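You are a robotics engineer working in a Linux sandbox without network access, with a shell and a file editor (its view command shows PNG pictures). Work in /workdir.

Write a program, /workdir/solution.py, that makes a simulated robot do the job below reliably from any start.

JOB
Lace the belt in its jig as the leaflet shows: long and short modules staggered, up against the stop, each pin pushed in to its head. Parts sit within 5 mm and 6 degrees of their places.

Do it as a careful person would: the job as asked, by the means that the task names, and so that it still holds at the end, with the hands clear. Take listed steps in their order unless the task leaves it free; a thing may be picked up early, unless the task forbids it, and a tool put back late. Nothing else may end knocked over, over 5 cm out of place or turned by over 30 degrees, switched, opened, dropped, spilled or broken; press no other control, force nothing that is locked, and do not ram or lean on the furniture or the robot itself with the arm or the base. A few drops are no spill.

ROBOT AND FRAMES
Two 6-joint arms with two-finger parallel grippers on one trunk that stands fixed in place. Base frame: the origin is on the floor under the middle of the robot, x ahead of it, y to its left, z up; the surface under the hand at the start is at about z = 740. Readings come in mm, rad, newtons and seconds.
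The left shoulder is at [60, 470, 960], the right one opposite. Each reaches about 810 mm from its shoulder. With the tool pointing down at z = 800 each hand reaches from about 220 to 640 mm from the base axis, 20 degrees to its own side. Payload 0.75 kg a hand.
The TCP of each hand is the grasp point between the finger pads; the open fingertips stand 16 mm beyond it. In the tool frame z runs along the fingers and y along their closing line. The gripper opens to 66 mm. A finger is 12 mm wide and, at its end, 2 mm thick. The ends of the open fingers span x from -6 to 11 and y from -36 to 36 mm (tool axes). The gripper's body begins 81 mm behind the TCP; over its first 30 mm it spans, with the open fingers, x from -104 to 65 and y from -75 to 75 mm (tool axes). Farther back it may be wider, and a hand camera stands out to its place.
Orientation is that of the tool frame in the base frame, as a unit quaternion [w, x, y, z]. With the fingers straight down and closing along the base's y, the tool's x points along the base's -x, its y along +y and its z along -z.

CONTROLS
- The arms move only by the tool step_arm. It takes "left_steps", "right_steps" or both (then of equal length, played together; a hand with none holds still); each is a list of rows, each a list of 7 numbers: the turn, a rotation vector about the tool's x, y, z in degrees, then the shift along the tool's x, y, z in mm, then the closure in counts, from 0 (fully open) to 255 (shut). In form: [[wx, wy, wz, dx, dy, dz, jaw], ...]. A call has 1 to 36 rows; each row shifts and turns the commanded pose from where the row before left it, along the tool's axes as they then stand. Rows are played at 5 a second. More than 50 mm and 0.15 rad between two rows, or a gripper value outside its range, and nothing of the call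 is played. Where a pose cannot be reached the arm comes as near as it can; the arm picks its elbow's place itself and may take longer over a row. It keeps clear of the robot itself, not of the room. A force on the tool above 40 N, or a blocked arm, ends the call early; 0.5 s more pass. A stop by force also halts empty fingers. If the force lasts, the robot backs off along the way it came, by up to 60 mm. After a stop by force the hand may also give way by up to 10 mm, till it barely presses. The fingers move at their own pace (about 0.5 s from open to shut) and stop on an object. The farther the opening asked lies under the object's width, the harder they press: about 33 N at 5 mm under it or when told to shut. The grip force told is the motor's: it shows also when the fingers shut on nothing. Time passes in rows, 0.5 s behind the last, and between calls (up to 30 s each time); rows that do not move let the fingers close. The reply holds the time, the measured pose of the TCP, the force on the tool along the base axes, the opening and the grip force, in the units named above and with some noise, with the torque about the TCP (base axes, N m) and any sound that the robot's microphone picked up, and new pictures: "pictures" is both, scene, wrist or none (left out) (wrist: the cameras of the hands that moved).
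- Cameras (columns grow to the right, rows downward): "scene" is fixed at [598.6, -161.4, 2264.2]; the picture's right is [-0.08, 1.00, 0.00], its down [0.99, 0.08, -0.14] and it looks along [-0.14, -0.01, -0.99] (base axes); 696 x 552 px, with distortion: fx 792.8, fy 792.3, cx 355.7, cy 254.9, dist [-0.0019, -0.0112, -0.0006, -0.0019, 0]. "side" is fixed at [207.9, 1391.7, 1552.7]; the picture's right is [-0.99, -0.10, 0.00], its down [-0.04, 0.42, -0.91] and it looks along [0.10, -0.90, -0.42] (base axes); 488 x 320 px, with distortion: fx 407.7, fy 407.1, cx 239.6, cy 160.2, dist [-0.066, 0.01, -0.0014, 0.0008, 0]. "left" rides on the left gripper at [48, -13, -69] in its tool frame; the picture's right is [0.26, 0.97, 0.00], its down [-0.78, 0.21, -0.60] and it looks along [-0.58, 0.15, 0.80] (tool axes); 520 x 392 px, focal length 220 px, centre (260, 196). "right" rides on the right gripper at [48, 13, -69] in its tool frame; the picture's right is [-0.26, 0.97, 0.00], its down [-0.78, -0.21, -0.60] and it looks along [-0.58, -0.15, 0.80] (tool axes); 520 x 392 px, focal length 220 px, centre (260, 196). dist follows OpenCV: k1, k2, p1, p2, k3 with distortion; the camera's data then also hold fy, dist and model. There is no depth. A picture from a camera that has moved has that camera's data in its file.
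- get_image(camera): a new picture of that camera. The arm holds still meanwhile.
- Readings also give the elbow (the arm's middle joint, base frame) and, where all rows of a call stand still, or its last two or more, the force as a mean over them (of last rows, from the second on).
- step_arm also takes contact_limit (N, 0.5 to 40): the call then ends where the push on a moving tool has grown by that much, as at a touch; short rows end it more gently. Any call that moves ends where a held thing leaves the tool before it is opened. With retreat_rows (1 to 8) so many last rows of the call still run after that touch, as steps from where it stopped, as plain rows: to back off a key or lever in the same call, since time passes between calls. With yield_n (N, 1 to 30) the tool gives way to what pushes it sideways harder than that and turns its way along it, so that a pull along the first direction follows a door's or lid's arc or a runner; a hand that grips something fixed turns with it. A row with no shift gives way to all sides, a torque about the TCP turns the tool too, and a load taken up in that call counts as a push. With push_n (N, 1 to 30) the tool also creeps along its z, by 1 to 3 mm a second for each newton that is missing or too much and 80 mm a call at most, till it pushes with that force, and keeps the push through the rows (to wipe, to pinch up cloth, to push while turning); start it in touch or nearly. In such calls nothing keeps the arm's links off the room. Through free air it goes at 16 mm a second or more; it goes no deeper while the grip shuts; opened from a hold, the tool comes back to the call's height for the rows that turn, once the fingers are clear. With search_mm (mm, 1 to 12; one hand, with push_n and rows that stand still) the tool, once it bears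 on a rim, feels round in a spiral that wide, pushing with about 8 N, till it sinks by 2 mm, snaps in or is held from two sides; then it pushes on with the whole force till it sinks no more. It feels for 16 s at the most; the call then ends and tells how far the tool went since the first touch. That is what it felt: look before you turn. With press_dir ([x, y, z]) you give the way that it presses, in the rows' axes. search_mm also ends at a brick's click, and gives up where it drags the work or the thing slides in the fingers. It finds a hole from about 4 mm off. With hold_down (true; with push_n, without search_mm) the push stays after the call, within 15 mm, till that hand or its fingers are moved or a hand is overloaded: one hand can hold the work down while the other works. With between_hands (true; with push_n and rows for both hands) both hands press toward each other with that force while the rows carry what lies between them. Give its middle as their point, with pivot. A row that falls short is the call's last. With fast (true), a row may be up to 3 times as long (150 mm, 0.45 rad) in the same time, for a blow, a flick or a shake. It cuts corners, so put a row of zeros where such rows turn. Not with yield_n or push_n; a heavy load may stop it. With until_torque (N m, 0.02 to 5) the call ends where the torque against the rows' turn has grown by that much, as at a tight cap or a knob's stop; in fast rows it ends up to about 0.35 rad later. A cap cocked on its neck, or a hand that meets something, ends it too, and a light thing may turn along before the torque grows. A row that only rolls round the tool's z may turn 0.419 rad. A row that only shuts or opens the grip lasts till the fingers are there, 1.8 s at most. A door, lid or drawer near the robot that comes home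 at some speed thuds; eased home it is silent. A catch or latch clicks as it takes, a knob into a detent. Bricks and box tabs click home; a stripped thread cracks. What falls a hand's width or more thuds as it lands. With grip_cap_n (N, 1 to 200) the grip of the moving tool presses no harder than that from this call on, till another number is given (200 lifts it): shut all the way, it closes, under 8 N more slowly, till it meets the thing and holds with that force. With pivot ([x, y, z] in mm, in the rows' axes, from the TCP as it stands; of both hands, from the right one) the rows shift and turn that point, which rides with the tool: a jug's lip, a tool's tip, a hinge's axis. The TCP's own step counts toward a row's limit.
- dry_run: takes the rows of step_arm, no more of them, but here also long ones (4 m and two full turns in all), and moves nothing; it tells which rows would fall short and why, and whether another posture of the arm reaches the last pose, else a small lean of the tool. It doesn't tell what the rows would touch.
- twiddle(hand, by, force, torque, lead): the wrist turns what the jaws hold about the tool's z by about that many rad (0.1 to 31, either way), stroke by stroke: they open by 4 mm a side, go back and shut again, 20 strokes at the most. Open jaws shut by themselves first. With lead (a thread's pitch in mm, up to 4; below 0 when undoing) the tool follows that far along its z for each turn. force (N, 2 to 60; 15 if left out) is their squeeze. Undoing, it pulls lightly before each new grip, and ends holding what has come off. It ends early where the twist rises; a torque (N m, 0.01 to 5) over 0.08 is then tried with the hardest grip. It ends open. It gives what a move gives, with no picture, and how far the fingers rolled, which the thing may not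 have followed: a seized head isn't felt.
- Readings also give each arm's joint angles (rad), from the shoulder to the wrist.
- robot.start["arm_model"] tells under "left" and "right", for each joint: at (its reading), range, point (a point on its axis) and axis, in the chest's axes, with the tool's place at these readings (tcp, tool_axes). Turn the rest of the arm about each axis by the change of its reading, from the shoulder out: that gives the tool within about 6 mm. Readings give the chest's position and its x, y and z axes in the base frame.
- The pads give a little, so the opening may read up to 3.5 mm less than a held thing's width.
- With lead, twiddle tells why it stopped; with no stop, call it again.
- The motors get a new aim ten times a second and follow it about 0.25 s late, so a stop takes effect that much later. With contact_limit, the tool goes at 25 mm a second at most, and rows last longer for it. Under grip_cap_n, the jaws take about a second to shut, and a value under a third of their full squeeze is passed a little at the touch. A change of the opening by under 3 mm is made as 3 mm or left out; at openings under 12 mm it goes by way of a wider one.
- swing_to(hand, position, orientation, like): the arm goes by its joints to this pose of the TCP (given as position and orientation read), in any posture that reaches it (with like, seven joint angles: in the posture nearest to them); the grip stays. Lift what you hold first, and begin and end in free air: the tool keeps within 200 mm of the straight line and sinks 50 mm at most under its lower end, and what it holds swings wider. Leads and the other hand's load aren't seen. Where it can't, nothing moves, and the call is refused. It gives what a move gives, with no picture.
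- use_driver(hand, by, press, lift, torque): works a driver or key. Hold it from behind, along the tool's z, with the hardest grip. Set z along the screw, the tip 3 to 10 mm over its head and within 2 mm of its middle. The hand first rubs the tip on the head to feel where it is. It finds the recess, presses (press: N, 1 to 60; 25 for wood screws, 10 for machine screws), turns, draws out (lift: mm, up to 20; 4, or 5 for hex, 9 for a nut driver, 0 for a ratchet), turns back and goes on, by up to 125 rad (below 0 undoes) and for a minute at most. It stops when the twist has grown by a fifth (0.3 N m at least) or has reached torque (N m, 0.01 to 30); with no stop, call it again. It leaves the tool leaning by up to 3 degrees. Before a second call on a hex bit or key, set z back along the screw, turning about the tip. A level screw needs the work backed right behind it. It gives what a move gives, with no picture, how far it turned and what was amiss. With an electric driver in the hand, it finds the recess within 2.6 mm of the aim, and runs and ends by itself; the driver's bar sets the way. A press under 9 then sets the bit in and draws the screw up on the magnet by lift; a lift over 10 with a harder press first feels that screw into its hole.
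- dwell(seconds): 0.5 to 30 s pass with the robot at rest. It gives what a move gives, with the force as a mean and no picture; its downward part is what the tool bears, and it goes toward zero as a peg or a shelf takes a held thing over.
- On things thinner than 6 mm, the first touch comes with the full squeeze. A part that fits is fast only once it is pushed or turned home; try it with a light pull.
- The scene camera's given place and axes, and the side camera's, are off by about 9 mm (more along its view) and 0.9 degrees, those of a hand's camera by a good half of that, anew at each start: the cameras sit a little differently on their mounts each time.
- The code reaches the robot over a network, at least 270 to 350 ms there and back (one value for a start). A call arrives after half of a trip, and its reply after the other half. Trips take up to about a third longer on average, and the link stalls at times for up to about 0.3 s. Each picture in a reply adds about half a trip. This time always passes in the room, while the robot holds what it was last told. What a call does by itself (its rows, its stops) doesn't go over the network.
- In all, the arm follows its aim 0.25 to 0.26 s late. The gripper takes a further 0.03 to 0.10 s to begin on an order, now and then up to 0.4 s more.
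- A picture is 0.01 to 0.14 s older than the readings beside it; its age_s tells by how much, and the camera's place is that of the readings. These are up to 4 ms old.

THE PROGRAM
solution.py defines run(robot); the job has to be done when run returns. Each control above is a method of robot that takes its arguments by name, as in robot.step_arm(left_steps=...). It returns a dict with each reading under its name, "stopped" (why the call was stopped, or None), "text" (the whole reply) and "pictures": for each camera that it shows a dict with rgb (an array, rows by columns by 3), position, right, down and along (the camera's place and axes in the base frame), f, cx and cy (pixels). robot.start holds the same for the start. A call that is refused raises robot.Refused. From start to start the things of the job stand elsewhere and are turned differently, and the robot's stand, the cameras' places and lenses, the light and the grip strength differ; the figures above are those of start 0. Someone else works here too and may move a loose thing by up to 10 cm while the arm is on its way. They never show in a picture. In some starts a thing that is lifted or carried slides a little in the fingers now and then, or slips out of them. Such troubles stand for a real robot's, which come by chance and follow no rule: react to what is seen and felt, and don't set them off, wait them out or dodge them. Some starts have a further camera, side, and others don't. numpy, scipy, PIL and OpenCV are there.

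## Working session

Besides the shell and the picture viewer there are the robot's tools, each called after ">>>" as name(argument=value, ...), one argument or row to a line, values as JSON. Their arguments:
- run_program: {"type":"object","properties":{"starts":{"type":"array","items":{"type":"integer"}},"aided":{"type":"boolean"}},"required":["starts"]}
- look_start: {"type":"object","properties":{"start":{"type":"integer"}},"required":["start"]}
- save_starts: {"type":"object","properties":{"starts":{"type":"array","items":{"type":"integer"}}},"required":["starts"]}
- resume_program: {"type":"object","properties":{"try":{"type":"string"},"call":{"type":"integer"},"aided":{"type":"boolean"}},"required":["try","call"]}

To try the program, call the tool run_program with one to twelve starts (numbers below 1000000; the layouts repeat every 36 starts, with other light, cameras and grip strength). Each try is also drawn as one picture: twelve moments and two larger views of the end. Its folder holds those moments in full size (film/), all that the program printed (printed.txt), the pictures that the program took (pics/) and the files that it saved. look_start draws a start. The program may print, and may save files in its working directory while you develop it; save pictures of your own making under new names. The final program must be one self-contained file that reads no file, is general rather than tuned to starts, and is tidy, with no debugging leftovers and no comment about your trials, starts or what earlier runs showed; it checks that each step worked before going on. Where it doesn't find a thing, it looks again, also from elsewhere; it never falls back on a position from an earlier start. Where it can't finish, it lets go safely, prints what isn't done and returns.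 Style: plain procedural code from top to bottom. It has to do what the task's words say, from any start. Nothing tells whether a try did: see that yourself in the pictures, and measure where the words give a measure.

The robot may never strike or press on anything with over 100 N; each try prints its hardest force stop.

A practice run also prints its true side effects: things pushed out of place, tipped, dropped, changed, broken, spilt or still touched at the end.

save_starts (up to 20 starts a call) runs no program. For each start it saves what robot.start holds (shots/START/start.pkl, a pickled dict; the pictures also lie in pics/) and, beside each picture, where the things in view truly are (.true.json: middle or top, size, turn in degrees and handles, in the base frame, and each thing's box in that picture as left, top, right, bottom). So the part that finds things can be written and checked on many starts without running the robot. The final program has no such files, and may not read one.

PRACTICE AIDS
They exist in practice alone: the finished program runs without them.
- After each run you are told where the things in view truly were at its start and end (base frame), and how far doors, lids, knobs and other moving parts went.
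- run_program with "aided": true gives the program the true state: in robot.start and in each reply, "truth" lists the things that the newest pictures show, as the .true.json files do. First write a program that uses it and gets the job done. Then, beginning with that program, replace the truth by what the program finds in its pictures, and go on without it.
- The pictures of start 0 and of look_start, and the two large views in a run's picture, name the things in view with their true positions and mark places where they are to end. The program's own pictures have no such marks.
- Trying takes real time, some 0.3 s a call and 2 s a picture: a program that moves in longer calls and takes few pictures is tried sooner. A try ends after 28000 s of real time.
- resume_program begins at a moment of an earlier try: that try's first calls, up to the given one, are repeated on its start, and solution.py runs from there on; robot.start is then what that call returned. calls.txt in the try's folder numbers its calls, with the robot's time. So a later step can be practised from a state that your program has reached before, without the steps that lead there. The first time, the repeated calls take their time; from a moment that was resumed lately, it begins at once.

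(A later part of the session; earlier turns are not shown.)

View /workdir/w/a.png

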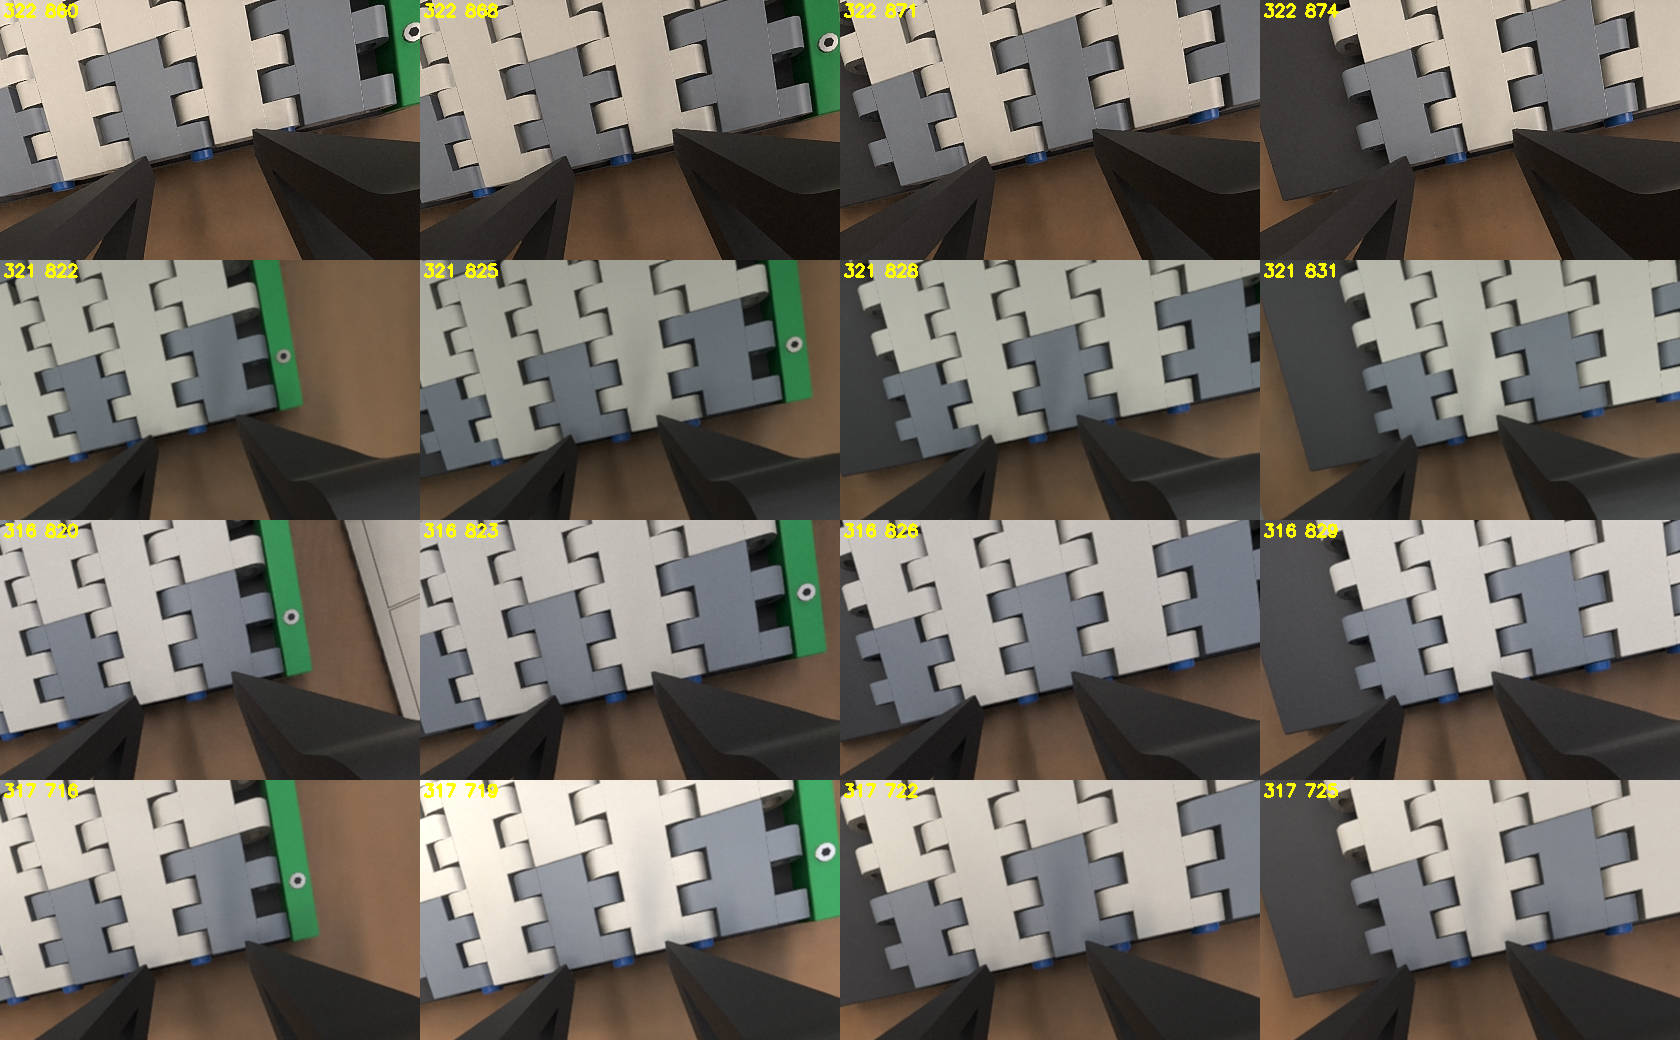

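>>> run_program(
  starts=[324,325,326,327,328,329,330,331,332,333,334,335],
)

```text
start 324: the program ran to its end; ended at 1841 s after 783 calls; force stops 0; side effects: none; picture: runs/064_start324/film.png
truly, at the start (base frame, mm): long belt module middle [292.0, 177.0, 747.0], turned -100.0 degrees; short belt module middle [278.0, 17.0, 747.0], turned -76.0 degrees; long belt module middle [254.0, -96.0, 747.0], turned 103.0 degrees; short belt module middle [416.0, 138.0, 747.0], turned -148.0 degrees; hinge pin middle [299.0, -652.0, 759.0], turned -97.0 degrees; long belt module middle [377.0, 36.0, 747.0], turned -85.0 degrees; short belt module middle [342.0, -60.0, 747.0], turned -89.0 degrees; hinge pin middle [336.0, -656.0, 759.0], turned -97.0 degrees; long belt module middle [536.0, 189.0, 747.0], turned -103.0 degrees; short belt module middle [501.0, 40.0, 747.0], turned -103.0 degrees; hinge pin middle [374.0, -660.0, 759.0], turned -97.0 degrees; long belt module middle [470.0, -79.0, 747.0], turned -170.0 degrees; short belt module middle [588.0, -22.0, 747.0], turned -98.0 degrees; hinge pin middle [412.0, -665.0, 759.0], turned -97.0 degrees
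truly, at the end (base frame, mm): long belt module middle [353.0, -249.0, 765.0], turned 90.0 degrees; short belt module middle [466.0, -224.0, 765.0], turned 90.0 degrees; long belt module middle [504.0, -249.0, 765.0], turned -90.0 degrees; short belt module middle [353.0, -324.0, 765.0], turned -88.0 degrees; hinge pin middle [372.0, -276.0, 764.0], turned -89.0 degrees; long belt module middle [429.0, -249.0, 765.0], turned -90.0 degrees; short belt module middle [504.0, -324.0, 765.0], turned 90.0 degrees; hinge pin middle [410.0, -277.0, 764.0], turned -90.0 degrees; long belt module middle [391.0, -299.0, 765.0], turned -90.0 degrees; short belt module middle [429.0, -324.0, 765.0], turned -90.0 degrees; hinge pin middle [448.0, -276.0, 764.0], turned -90.0 degrees; long belt module middle [466.0, -299.0, 765.0], turned 90.0 degrees; short belt module middle [391.0, -224.0, 765.0], turned -90.0 degrees; hinge pin middle [485.0, -277.0, 764.0], turned -90.0 degrees; pin rest middle [355.0, -655.0, 750.0], turned -97.0 degrees; belt leaflet middle [733.0, -330.0, 873.0], turned -102.0 degrees
Mishap: the left arm cannot reach a pose on its way.
Mishap: the left arm was stopped (stopped in row 13 (left hand): the held thing left the tool; the commanded pose is now the measured one).
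Mishap: long 2 lies otherwise than expected.
Mishap: the right arm was stopped (stopped in row 8 (right hand): the held thing left the tool; the commanded pose is now the measured one).
Mishap: long 2 lies otherwise than expected.
The belt is laced and up against the stop.

start 325: the program ran to its end; ended at 1872 s after 799 calls; force stops 0; side effects: none; picture: runs/064_start325/film.png
truly, at the start (base frame, mm): long belt module middle [270.0, 239.0, 747.0], turned -94.0 degrees; short belt module middle [303.0, 122.0, 747.0], turned -103.0 degrees; long belt module middle [269.0, 6.0, 747.0], turned -93.0 degrees; short belt module middle [394.0, 299.0, 747.0], turned 70.0 degrees; hinge pin middle [289.0, -504.0, 759.0], turned -58.0 degrees; long belt module middle [379.0, 111.0, 747.0], turned 89.0 degrees; short belt module middle [365.0, -31.0, 747.0], turned 33.0 degrees; hinge pin middle [321.0, -484.0, 759.0], turned -58.0 degrees; long belt module middle [509.0, 320.0, 747.0], turned -69.0 degrees; short belt module middle [451.0, 155.0, 747.0], turned -83.0 degrees; hinge pin middle [353.0, -464.0, 759.0], turned -58.0 degrees; long belt module middle [476.0, 10.0, 747.0], turned -77.0 degrees; short belt module middle [624.0, 132.0, 747.0], turned 98.0 degrees; hinge pin middle [386.0, -443.0, 759.0], turned -58.0 degrees; belt leaflet middle [688.0, -194.0, 873.0], turned -99.0 degrees
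truly, at the end (base frame, mm): long belt module middle [391.0, -199.0, 765.0], turned 90.0 degrees; short belt module middle [466.0, -124.0, 765.0], turned 90.0 degrees; long belt module middle [504.0, -149.0, 765.0], turned 90.0 degrees; short belt module middle [353.0, -224.0, 765.0], turned 91.0 degrees; hinge pin middle [372.0, -176.0, 764.0], turned -89.0 degrees; long belt module middle [429.0, -149.0, 765.0], turned 90.0 degrees; short belt module middle [504.0, -224.0, 765.0], turned -90.0 degrees; hinge pin middle [410.0, -177.0, 764.0], turned -90.0 degrees; long belt module middle [353.0, -149.0, 765.0], turned 90.0 degrees; short belt module middle [429.0, -224.0, 765.0], turned -90.0 degrees; hinge pin middle [448.0, -176.0, 764.0], turned -90.0 degrees; long belt module middle [467.0, -199.0, 765.0], turned -90.0 degrees; short belt module middle [391.0, -124.0, 765.0], turned 90.0 degrees; hinge pin middle [485.0, -176.0, 764.0], turned -90.0 degrees; pin rest middle [336.0, -471.0, 750.0], turned -58.0 degrees; belt leaflet middle [688.0, -194.0, 873.0], turned -99.0 degrees
Mishap: short 2 is not where it was.
Mishap: the right arm was stopped (stopped in row 8 (right hand): the held thing left the tool; the commanded pose is now the measured one).
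Mishap: long 2 lies otherwise than expected.
The belt is laced and up against the stop.

start 326: the program ran to its end; ended at 1899 s after 771 calls; force stops 0; side effects: none; picture: runs/064_start326/film.png
truly, at the start (base frame, mm): long belt module middle [267.0, 236.0, 747.0], turned -80.0 degrees; short belt module middle [277.0, 133.0, 747.0], turned -85.0 degrees; long belt module middle [244.0, 11.0, 747.0], turned -93.0 degrees; short belt module middle [376.0, 274.0, 747.0], turned 104.0 degrees; hinge pin middle [335.0, -368.0, 759.0], turned -128.0 degrees; long belt module middle [386.0, 82.0, 747.0], turned -86.0 degrees; short belt module middle [335.0, -42.0, 747.0], turned -44.0 degrees; hinge pin middle [365.0, -392.0, 759.0], turned -128.0 degrees; long belt module middle [573.0, 253.0, 747.0], turned 114.0 degrees; short belt module middle [460.0, 23.0, 747.0], turned -98.0 degrees; hinge pin middle [395.0, -415.0, 759.0], turned -128.0 degrees; long belt module middle [547.0, -1.0, 747.0], turned -107.0 degrees; short belt module middle [634.0, 132.0, 747.0], turned -88.0 degrees; hinge pin middle [425.0, -439.0, 759.0], turned -128.0 degrees; pin rest middle [381.0, -401.0, 750.0], turned -128.0 degrees; belt leaflet middle [708.0, -165.0, 873.0], turned -91.0 degrees
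truly, at the end (base frame, mm): long belt module middle [391.0, -199.0, 765.0], turned -90.0 degrees; short belt module middle [429.0, -224.0, 765.0], turned -90.0 degrees; long belt module middle [504.0, -149.0, 765.0], turned 90.0 degrees; short belt module middle [391.0, -124.0, 765.0], turned 90.0 degrees; hinge pin middle [372.0, -176.0, 764.0], turned -89.0 degrees; long belt module middle [466.0, -199.0, 765.0], turned -90.0 degrees; short belt module middle [504.0, -224.0, 765.0], turned 90.0 degrees; hinge pin middle [410.0, -176.0, 764.0], turned -90.0 degrees; long belt module middle [353.0, -149.0, 765.0], turned 90.0 degrees; short belt module middle [466.0, -124.0, 765.0], turned 90.0 degrees; hinge pin middle [448.0, -176.0, 764.0], turned -90.0 degrees; long belt module middle [429.0, -149.0, 765.0], turned -90.0 degrees; short belt module middle [354.0, -224.0, 765.0], turned -89.0 degrees; hinge pin middle [485.0, -176.0, 764.0], turned -90.0 degrees; pin rest middle [382.0, -401.0, 750.0], turned -129.0 degrees
The belt is laced and up against the stop.

start 327: the program ran to its end; ended at 1820 s after 772 calls; force stops 0; side effects: none; picture: runs/064_start327/film.png
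truly, at the start (base frame, mm): long belt module middle [260.0, 236.0, 747.0], turned -98.0 degrees; short belt module middle [304.0, 120.0, 747.0], turned -76.0 degrees; long belt module middle [268.0, 3.0, 747.0], turned -58.0 degrees; short belt module middle [433.0, 238.0, 747.0], turned -141.0 degrees; hinge pin middle [390.0, -514.0, 759.0], turned -101.0 degrees; long belt module middle [385.0, 112.0, 747.0], turned -86.0 degrees; short belt module middle [372.0, -17.0, 747.0], turned 89.0 degrees; hinge pin middle [428.0, -521.0, 759.0], turned -101.0 degrees; long belt module middle [613.0, 217.0, 747.0], turned 9.0 degrees; short belt module middle [468.0, 132.0, 747.0], turned -117.0 degrees; hinge pin middle [465.0, -529.0, 759.0], turned -101.0 degrees; long belt module middle [526.0, -12.0, 747.0], turned -3.0 degrees; short belt module middle [621.0, 62.0, 747.0], turned 3.0 degrees; hinge pin middle [502.0, -536.0, 759.0], turned -101.0 degrees; pin rest middle [446.0, -522.0, 750.0], turned -101.0 degrees; roll middle [340.0, -980.0, 750.0], turned -40.0 degrees
truly, at the end (base frame, mm): long belt module middle [391.0, -199.0, 765.0], turned 90.0 degrees; short belt module middle [466.0, -124.0, 765.0], turned -90.0 degrees; long belt module middle [504.0, -150.0, 765.0], turned 90.0 degrees; short belt module middle [353.0, -224.0, 765.0], turned 92.0 degrees; hinge pin middle [410.0, -176.0, 764.0], turned -90.0 degrees; long belt module middle [429.0, -149.0, 765.0], turned -90.0 degrees; short belt module middle [504.0, -224.0, 765.0], turned 90.0 degrees; hinge pin middle [448.0, -177.0, 764.0], turned -90.0 degrees; long belt module middle [353.0, -149.0, 765.0], turned -90.0 degrees; short belt module middle [429.0, -224.0, 765.0],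 turned -90.0 degrees; hinge pin middle [485.0, -177.0, 764.0], turned -90.0 degrees; long belt module middle [467.0, -199.0, 765.0], turned -90.0 degrees; short belt module middle [391.0, -124.0, 765.0], turned -90.0 degrees; hinge pin middle [372.0, -176.0, 764.0], turned -90.0 degrees; pin rest middle [450.0, -523.0, 750.0], turned -101.0 degrees
The belt is laced and up against the stop.

start 328: the program ran to its end; ended at 1832 s after 767 calls; force stops 0; side effects: none; picture: runs/064_start328/film.png
truly, at the start (base frame, mm): long belt module middle [279.0, 277.0, 747.0], turned -21.0 degrees; short belt module middle [280.0, 133.0, 747.0], turned -106.0 degrees; long belt module middle [277.0, -8.0, 747.0], turned -123.0 degrees; short belt module middle [376.0, 221.0, 747.0], turned -91.0 degrees; hinge pin middle [374.0, -397.0, 759.0], turned -99.0 degrees; long belt module middle [375.0, 95.0, 747.0], turned -99.0 degrees; short belt module middle [395.0, -9.0, 747.0], turned -98.0 degrees; hinge pin middle [412.0, -402.0, 759.0], turned -99.0 degrees; long belt module middle [447.0, 227.0, 747.0], turned -90.0 degrees; short belt module middle [472.0, 118.0, 747.0], turned -93.0 degrees; hinge pin middle [449.0, -408.0, 759.0], turned -99.0 degrees; long belt module middle [509.0, 3.0, 747.0], turned 79.0 degrees; short belt module middle [625.0, 139.0, 747.0], turned 9.0 degrees; hinge pin middle [487.0, -414.0, 759.0], turned -99.0 degrees
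truly, at the end (base frame, mm): long belt module middle [392.0, -199.0, 765.0], turned -90.0 degrees; short belt module middle [467.0, -124.0, 765.0], turned 90.0 degrees; long belt module middle [504.0, -149.0, 765.0], turned 90.0 degrees; short belt module middle [391.0, -124.0, 765.0], turned -90.0 degrees; hinge pin middle [373.0, -176.0, 764.0], turned -90.0 degrees; long belt module middle [467.0, -199.0, 765.0], turned -90.0 degrees; short belt module middle [504.0, -224.0, 765.0], turned -90.0 degrees; hinge pin middle [410.0, -176.0, 764.0], turned -90.0 degrees; long belt module middle [353.0, -149.0, 765.0], turned -90.0 degrees; short belt module middle [429.0, -224.0, 765.0], turned -90.0 degrees; hinge pin middle [448.0, -176.0, 764.0], turned -90.0 degrees; long belt module middle [429.0, -149.0, 765.0], turned 90.0 degrees; short belt module middle [354.0, -224.0, 765.0], turned -89.0 degrees; hinge pin middle [485.0, -176.0, 764.0], turned -90.0 degrees; pin rest middle [437.0, -402.0, 750.0], turned -101.0 degrees
The belt is laced and up against the stop.

start 329: the program ran to its end; ended at 1818 s after 776 calls; force stops 0; side effects: none; picture: runs/064_start329/film.png
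truly, at the start (base frame, mm): long belt module middle [267.0, 155.0, 747.0], turned 75.0 degrees; short belt module middle [272.0, 48.0, 747.0], turned -79.0 degrees; long belt module middle [286.0, -38.0, 747.0], turned -9.0 degrees; short belt module middle [335.0, 276.0, 747.0], turned -108.0 degrees; hinge pin middle [365.0, -465.0, 759.0], turned -112.0 degrees; long belt module middle [364.0, 100.0, 747.0], turned -113.0 degrees; short belt module middle [406.0, -8.0, 747.0], turned -18.0 degrees; hinge pin middle [400.0, -479.0, 759.0], turned -112.0 degrees; long belt module middle [462.0, 209.0, 747.0], turned -84.0 degrees; short belt module middle [592.0, 42.0, 747.0], turned -90.0 degrees; hinge pin middle [435.0, -493.0, 759.0], turned -112.0 degrees; long belt module middle [484.0, 16.0, 747.0], turned 97.0 degrees; short belt module middle [543.0, 146.0, 747.0], turned 84.0 degrees; hinge pin middle [471.0, -507.0, 759.0], turned -112.0 degrees
truly, at the end (base frame, mm): long belt module middle [392.0, -199.0, 765.0], turned -90.0 degrees; short belt module middle [467.0, -124.0, 765.0], turned 90.0 degrees; long belt module middle [504.0, -149.0, 765.0], turned 90.0 degrees; short belt module middle [354.0, -224.0, 765.0], turned 91.0 degrees; hinge pin middle [373.0, -176.0, 764.0], turned -90.0 degrees; long belt module middle [429.0, -149.0, 765.0], turned -90.0 degrees; short belt module middle [504.0, -224.0, 765.0], turned -90.0 degrees; hinge pin middle [410.0, -176.0, 764.0], turned -90.0 degrees; long belt module middle [354.0, -149.0, 765.0], turned -90.0 degrees; short belt module middle [429.0, -224.0, 765.0], turned -90.0 degrees; hinge pin middle [448.0, -177.0, 764.0], turned -90.0 degrees; long belt module middle [467.0, -199.0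, 765.0], turned 90.0 degrees; short belt module middle [391.0, -124.0, 765.0], turned 90.0 degrees; hinge pin middle [485.0, -176.0, 764.0], turned -90.0 degrees; pin rest middle [422.0, -483.0, 750.0], turned -112.0 degrees; belt leaflet middle [678.0, -273.0, 873.0], turned -94.0 degrees
The belt is laced and up against the stop.

start 330: the program ran to its end; ended at 1534 s after 658 calls; force stops 0; side effects: none; picture: runs/064_start330/film.png
truly, at the start (base frame, mm): long belt module middle [303.0, 88.0, 747.0], turned -92.0 degrees; short belt module middle [329.0, -9.0, 747.0], turned -95.0 degrees; long belt module middle [291.0, -134.0, 747.0], turned -92.0 degrees; short belt module middle [437.0, 88.0, 747.0], turned 73.0 degrees; hinge pin middle [444.0, -618.0, 759.0], turned -62.0 degrees; long belt module middle [418.0, -53.0, 747.0], turned -81.0 degrees; short belt module middle [433.0, -177.0, 747.0], turned -91.0 degrees; hinge pin middle [478.0, -600.0, 759.0], turned -62.0 degrees; long belt module middle [558.0, 115.0, 747.0], turned 37.0 degrees; short belt module middle [512.0, -24.0, 747.0], turned -99.0 degrees; hinge pin middle [511.0, -582.0, 759.0], turned -62.0 degrees; long belt module middle [517.0, -146.0, 747.0], turned -103.0 degrees; short belt module middle [618.0, -193.0, 747.0], turned 52.0 degrees; hinge pin middle [545.0, -564.0, 759.0], turned -62.0 degrees
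truly, at the end (base frame, mm): long belt module middle [442.0, -349.0, 765.0], turned 90.0 degrees; short belt module middle [517.0, -274.0, 765.0], turned 90.0 degrees; long belt module middle [554.0, -299.0, 765.0], turned 90.0 degrees; short belt module middle [404.0, -374.0, 765.0], turned 91.0 degrees; hinge pin middle [422.0, -326.0, 764.0], turned -89.0 degrees; long belt module middle [517.0, -349.0, 765.0], turned -90.0 degrees; short belt module middle [554.0, -374.0, 765.0], turned 90.0 degrees; hinge pin middle [460.0, -327.0, 764.0], turned -90.0 degrees; long belt module middle [403.0, -299.0, 765.0], turned -90.0 degrees; short belt module middle [441.0, -274.0, 765.0], turned -90.0 degrees; hinge pin middle [498.0, -327.0, 764.0], turned -90.0 degrees; long belt module middle [479.0, -299.0, 765.0], turned -90.0 degrees; short belt module middle [479.0, -374.0, 765.0], turned 90.0 degrees; hinge pin middle [535.0, -326.0, 764.0], turned -90.0 degrees; pin rest middle [493.0, -588.0, 750.0], turned -62.0 degrees
The belt is laced and up against the stop.

start 331: the program ran to its end; ended at 1909 s after 794 calls; force stops 0; side effects: none; picture: runs/064_start331/film.png
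truly, at the start (base frame, mm): long belt module middle [274.0, 223.0, 747.0], turned 14.0 degrees; short belt module middle [251.0, 137.0, 747.0], turned 12.0 degrees; long belt module middle [269.0, -1.0, 747.0], turned 101.0 degrees; short belt module middle [426.0, 238.0, 747.0], turned -81.0 degrees; hinge pin middle [305.0, -515.0, 759.0], turned -97.0 degrees; long belt module middle [375.0, 115.0, 747.0], turned -93.0 degrees; short belt module middle [402.0, -23.0, 747.0], turned 59.0 degrees; hinge pin middle [342.0, -519.0, 759.0], turned -97.0 degrees; long belt module middle [502.0, 276.0, 747.0], turned -86.0 degrees; short belt module middle [484.0, 82.0, 747.0], turned -86.0 degrees; hinge pin middle [380.0, -524.0, 759.0], turned -97.0 degrees; long belt module middle [544.0, -13.0, 747.0], turned 11.0 degrees; short belt module middle [534.0, 159.0, 747.0], turned 8.0 degrees; hinge pin middle [418.0, -529.0, 759.0], turned -97.0 degrees
truly, at the end (base frame, mm): long belt module middle [389.0, -199.0, 765.0], turned -90.0 degrees; short belt module middle [467.0, -124.0, 765.0], turned -90.0 degrees; long belt module middle [504.0, -149.0, 765.0], turned -90.0 degrees; short belt module middle [351.0, -224.0, 765.0], turned -90.0 degrees; hinge pin middle [370.0, -176.0, 764.0], turned -90.0 degrees; long belt module middle [428.0, -149.0, 765.0], turned -91.0 degrees; short belt module middle [504.0, -224.0, 765.0], turned -90.0 degrees; hinge pin middle [408.0, -177.0, 764.0], turned -91.0 degrees; long belt module middle [351.0, -149.0, 765.0], turned -90.0 degrees; short belt module middle [427.0, -224.0, 765.0], turned -91.0 degrees; hinge pin middle [447.0, -177.0, 764.0], turned -91.0 degrees; long belt module middle [466.0, -199.0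, 765.0], turned -91.0 degrees; short belt module middle [390.0, -124.0, 765.0], turned -91.0 degrees; hinge pin middle [485.0, -177.0, 764.0], turned -90.0 degrees; pin rest middle [361.0, -519.0, 750.0], turned -97.0 degrees
The belt is laced and up against the stop.

start 332: the program ran to its end; ended at 1473 s after 634 calls; force stops 0; side effects: none; picture: runs/064_start332/film.png
truly, at the start (base frame, mm): long belt module middle [264.0, 39.0, 747.0], turned -95.0 degrees; short belt module middle [302.0, -80.0, 747.0], turned -113.0 degrees; long belt module middle [258.0, -207.0, 747.0], turned -88.0 degrees; short belt module middle [460.0, 53.0, 747.0], turned -123.0 degrees; hinge pin middle [251.0, -735.0, 759.0], turned -110.0 degrees; long belt module middle [400.0, -70.0, 747.0], turned -87.0 degrees; short belt module middle [330.0, -214.0, 747.0], turned -171.0 degrees; hinge pin middle [286.0, -748.0, 759.0], turned -110.0 degrees; long belt module middle [596.0, 15.0, 747.0], turned -125.0 degrees; short belt module middle [489.0, -89.0, 747.0], turned -58.0 degrees; hinge pin middle [322.0, -761.0, 759.0], turned -110.0 degrees; long belt module middle [459.0, -185.0, 747.0], turned 177.0 degrees; short belt module middle [589.0, -213.0, 747.0], turned -22.0 degrees; hinge pin middle [358.0, -774.0, 759.0], turned -110.0 degrees
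truly, at the end (base frame, mm): long belt module middle [391.0, -399.0, 765.0], turned 90.0 degrees; short belt module middle [466.0, -324.0, 765.0], turned 90.0 degrees; long belt module middle [504.0, -349.0, 765.0], turned 90.0 degrees; short belt module middle [353.0, -424.0, 765.0], turned 91.0 degrees; hinge pin middle [372.0, -376.0, 764.0], turned -90.0 degrees; long belt module middle [429.0, -349.0, 765.0], turned 90.0 degrees; short belt module middle [504.0, -424.0, 765.0], turned -90.0 degrees; hinge pin middle [410.0, -376.0, 764.0], turned -90.0 degrees; long belt module middle [353.0, -349.0, 765.0], turned 90.0 degrees; short belt module middle [429.0, -424.0, 765.0], turned -90.0 degrees; hinge pin middle [448.0, -376.0, 764.0], turned -90.0 degrees; long belt module middle [466.0, -399.0, 765.0], turned -90.0 degrees; short belt module middle [391.0, -324.0, 765.0], turned -90.0 degrees; hinge pin middle [485.0, -377.0, 764.0], turned -90.0 degrees; pin rest middle [305.0, -751.0, 750.0], turned -110.0 degrees; belt leaflet middle [753.0, -320.0, 873.0], turned -91.0 degrees
The belt is laced and up against the stop.

start 333: the program ran to its end; ended at 1878 s after 821 calls; force stops 0; side effects: none; picture: runs/064_start333/film.png
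truly, at the start (base frame, mm): long belt module middle [312.0, 248.0, 747.0], turned -92.0 degrees; short belt module middle [257.0, 146.0, 747.0], turned -175.0 degrees; long belt module middle [265.0, 8.0, 747.0], turned -114.0 degrees; short belt module middle [326.0, 368.0, 747.0], turned 120.0 degrees; hinge pin middle [469.0, -497.0, 759.0], turned -127.0 degrees; long belt module middle [384.0, 119.0, 747.0], turned -102.0 degrees; short belt module middle [392.0, -17.0, 747.0], turned -79.0 degrees; hinge pin middle [499.0, -520.0, 759.0], turned -127.0 degrees; long belt module middle [469.0, 211.0, 747.0], turned 86.0 degrees; short belt module middle [550.0, 81.0, 747.0], turned -90.0 degrees; hinge pin middle [530.0, -543.0, 759.0], turned -127.0 degrees; long belt module middle [502.0, -7.0, 747.0], turned -18.0 degrees; short belt module middle [641.0, 168.0, 747.0], turned -2.0 degrees; hinge pin middle [560.0, -566.0, 759.0], turned -127.0 degrees
truly, at the end (base frame, mm): long belt module middle [391.0, -199.0, 765.0], turned -90.0 degrees; short belt module middle [466.0, -124.0, 765.0], turned 90.0 degrees; long belt module middle [504.0, -149.0, 765.0], turned 90.0 degrees; short belt module middle [353.0, -224.0, 765.0], turned 91.0 degrees; hinge pin middle [485.0, -176.0, 764.0], turned -90.0 degrees; long belt module middle [429.0, -149.0, 765.0], turned -90.0 degrees; short belt module middle [504.0, -224.0, 765.0], turned -90.0 degrees; hinge pin middle [448.0, -176.0, 764.0], turned -90.0 degrees; long belt module middle [353.0, -149.0, 765.0], turned 90.0 degrees; short belt module middle [429.0, -224.0, 765.0], turned -90.0 degrees; hinge pin middle [410.0, -176.0, 764.0], turned -90.0 degrees; long belt module middle [466.0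, -199.0, 765.0], turned -90.0 degrees; short belt module middle [391.0, -124.0, 765.0], turned -90.0 degrees; hinge pin middle [372.0, -176.0, 764.0], turned -89.0 degrees; pin rest middle [517.0, -530.0, 750.0], turned -127.0 degrees
Mishap: the right arm was stopped (stopped in row 5 (right hand): the held thing left the tool; the commanded pose is now the measured one).
Mishap: the right arm was stopped (stopped in row 8 (right hand): the held thing left the tool; the commanded pose is now the measured one).
Mishap: short 5 lies otherwise than expected.
The belt is laced and up against the stop.

start 334: the program ran to its end; ended at 2106 s after 892 calls; force stops 0; side effects: none; picture: runs/064_start334/film.png
truly, at the start (base frame, mm): long belt module middle [290.0, 265.0, 747.0], turned 86.0 degrees; short belt module middle [258.0, 147.0, 747.0], turned -99.0 degrees; long belt module middle [275.0, 13.0, 747.0], turned -168.0 degrees; short belt module middle [474.0, 268.0, 747.0], turned -37.0 degrees; hinge pin middle [298.0, -445.0, 759.0], turned -79.0 degrees; long belt module middle [366.0, 126.0, 747.0], turned -75.0 degrees; short belt module middle [442.0, -10.0, 747.0], turned -66.0 degrees; hinge pin middle [335.0, -437.0, 759.0], turned -79.0 degrees; long belt module middle [565.0, 279.0, 747.0], turned -106.0 degrees; short belt module middle [462.0, 116.0, 747.0], turned -76.0 degrees; hinge pin middle [372.0, -430.0, 759.0], turned -79.0 degrees; long belt module middle [598.0, -32.0, 747.0], turned -91.0 degrees; short belt module middle [570.0, 174.0, 747.0], turned 158.0 degrees; hinge pin middle [410.0, -423.0, 759.0], turned -79.0 degrees
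truly, at the end (base frame, mm): long belt module middle [391.0, -199.0, 765.0], turned -90.0 degrees; short belt module middle [466.0, -124.0, 765.0], turned 90.0 degrees; long belt module middle [504.0, -149.0, 765.0], turned 90.0 degrees; short belt module middle [353.0, -224.0, 765.0], turned -89.0 degrees; hinge pin middle [372.0, -176.0, 764.0], turned -90.0 degrees; long belt module middle [466.0, -199.0, 765.0], turned -90.0 degrees; short belt module middle [504.0, -224.0, 765.0], turned -90.0 degrees; hinge pin middle [410.0, -176.0, 764.0], turned -90.0 degrees; long belt module middle [353.0, -149.0, 765.0], turned -90.0 degrees; short belt module middle [429.0, -224.0, 765.0], turned -90.0 degrees; hinge pin middle [448.0, -176.0, 764.0], turned -90.0 degrees; long belt module middle [429.0, -149.0, 765.0], turned -90.0 degrees; short belt module middle [391.0, -124.0, 765.0], turned 90.0 degrees; hinge pin middle [485.0, -176.0, 764.0], turned -90.0 degrees; pin rest middle [353.0, -428.0, 750.0], turned -78.0 degrees
Mishap: long 3 lies otherwise than expected.
Mishap: pin 1 does not enter its hinge.
The belt is laced and up against the stop.

start 335: the program ran to its end; ended at 1765 s after 775 calls; force stops 0; side effects: none; picture: runs/064_start335/film.png
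truly, at the start (base frame, mm): long belt module middle [347.0, 194.0, 747.0], turned -110.0 degrees; short belt module middle [360.0, 83.0, 747.0], turned -63.0 degrees; long belt module middle [316.0, -28.0, 747.0], turned -82.0 degrees; short belt module middle [462.0, 218.0, 747.0], turned -39.0 degrees; hinge pin middle [330.0, -519.0, 759.0], turned -56.0 degrees; long belt module middle [444.0, 73.0, 747.0], turned -89.0 degrees; short belt module middle [475.0, -31.0, 747.0], turned -167.0 degrees; hinge pin middle [362.0, -498.0, 759.0], turned -56.0 degrees; long belt module middle [564.0, 264.0, 747.0], turned 66.0 degrees; short belt module middle [515.0, 65.0, 747.0], turned -93.0 degrees; hinge pin middle [393.0, -477.0, 759.0], turned -56.0 degrees; long belt module middle [578.0, -20.0, 747.0], turned -14.0 degrees; short belt module middle [577.0, 146.0, 747.0], turned 89.0 degrees; hinge pin middle [425.0, -455.0, 759.0], turned -56.0 degrees
truly, at the end (base frame, mm): long belt module middle [442.0, -249.0, 765.0], turned -90.0 degrees; short belt module middle [517.0, -174.0, 765.0], turned -90.0 degrees; long belt module middle [554.0, -199.0, 765.0], turned 90.0 degrees; short belt module middle [441.0, -174.0, 765.0], turned -90.0 degrees; hinge pin middle [422.0, -226.0, 764.0], turned -89.0 degrees; long belt module middle [517.0, -249.0, 765.0], turned -90.0 degrees; short belt module middle [554.0, -274.0, 765.0], turned 90.0 degrees; hinge pin middle [460.0, -226.0, 764.0], turned -90.0 degrees; long belt module middle [403.0, -199.0, 765.0], turned 90.0 degrees; short belt module middle [479.0, -274.0, 765.0], turned -90.0 degrees; hinge pin middle [498.0, -226.0, 764.0], turned -90.0 degrees; long belt module middle [479.0, -199.0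, 765.0], turned -90.0 degrees; short belt module middle [404.0, -274.0, 765.0], turned 91.0 degrees; hinge pin middle [535.0, -227.0, 764.0], turned -90.0 degrees; pin rest middle [377.0, -484.0, 750.0], turned -56.0 degrees
The belt is laced and up against the stop.
```

```bash
cd /workdir && head -c 600 runs/064_start324/calls.txt; echo; grep -n -i "left the tool\|stopped" runs/06[34]_start*/calls.txt | cut -c1-260; cat runs/064_start324/printed.txt
```

```text
1 0.9 s swing_to
2 4.6 s step_arm
3 5.8 s step_arm
4 6.1 s get_image
5 7.7 s step_arm
6 8.1 s get_image
7 9.7 s step_arm
8 10.0 s get_image
9 13.9 s step_arm
10 15.3 s step_arm
11 15.6 s get_image
12 17.2 s step_arm
13 17.5 s get_image
14 19.2 s step_arm
15 19.5 s get_image
16 21.2 s swing_to
17 24.8 s step_arm
18 26.1 s step_arm
19 26.4 s get_image
20 28.1 s step_arm
21 28.4 s get_image
22 30.0 s step_arm
23 30.4 s get_image
24 34.2 s step_arm
25 35.7 s step_arm
26 36.0 s get_image
27 37.6 s step_arm
28 37.9 s get_image
29 39.6 s step_arm
30 39.9 s get_image
31 48.6 s step_arm
32 51.6 s step_
Mishap: the left arm cannot reach a pose on its way.
Mishap: the left arm was stopped (stopped in row 13 (left hand): the held thing left the tool; the commanded pose is now the measured one).
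Mishap: long 2 lies otherwise than expected.
Mishap: the right arm was stopped (stopped in row 8 (right hand): the held thing left the tool; the commanded pose is now the measured one).
Mishap: long 2 lies otherwise than expected.
The belt is laced and up against the stop.
```

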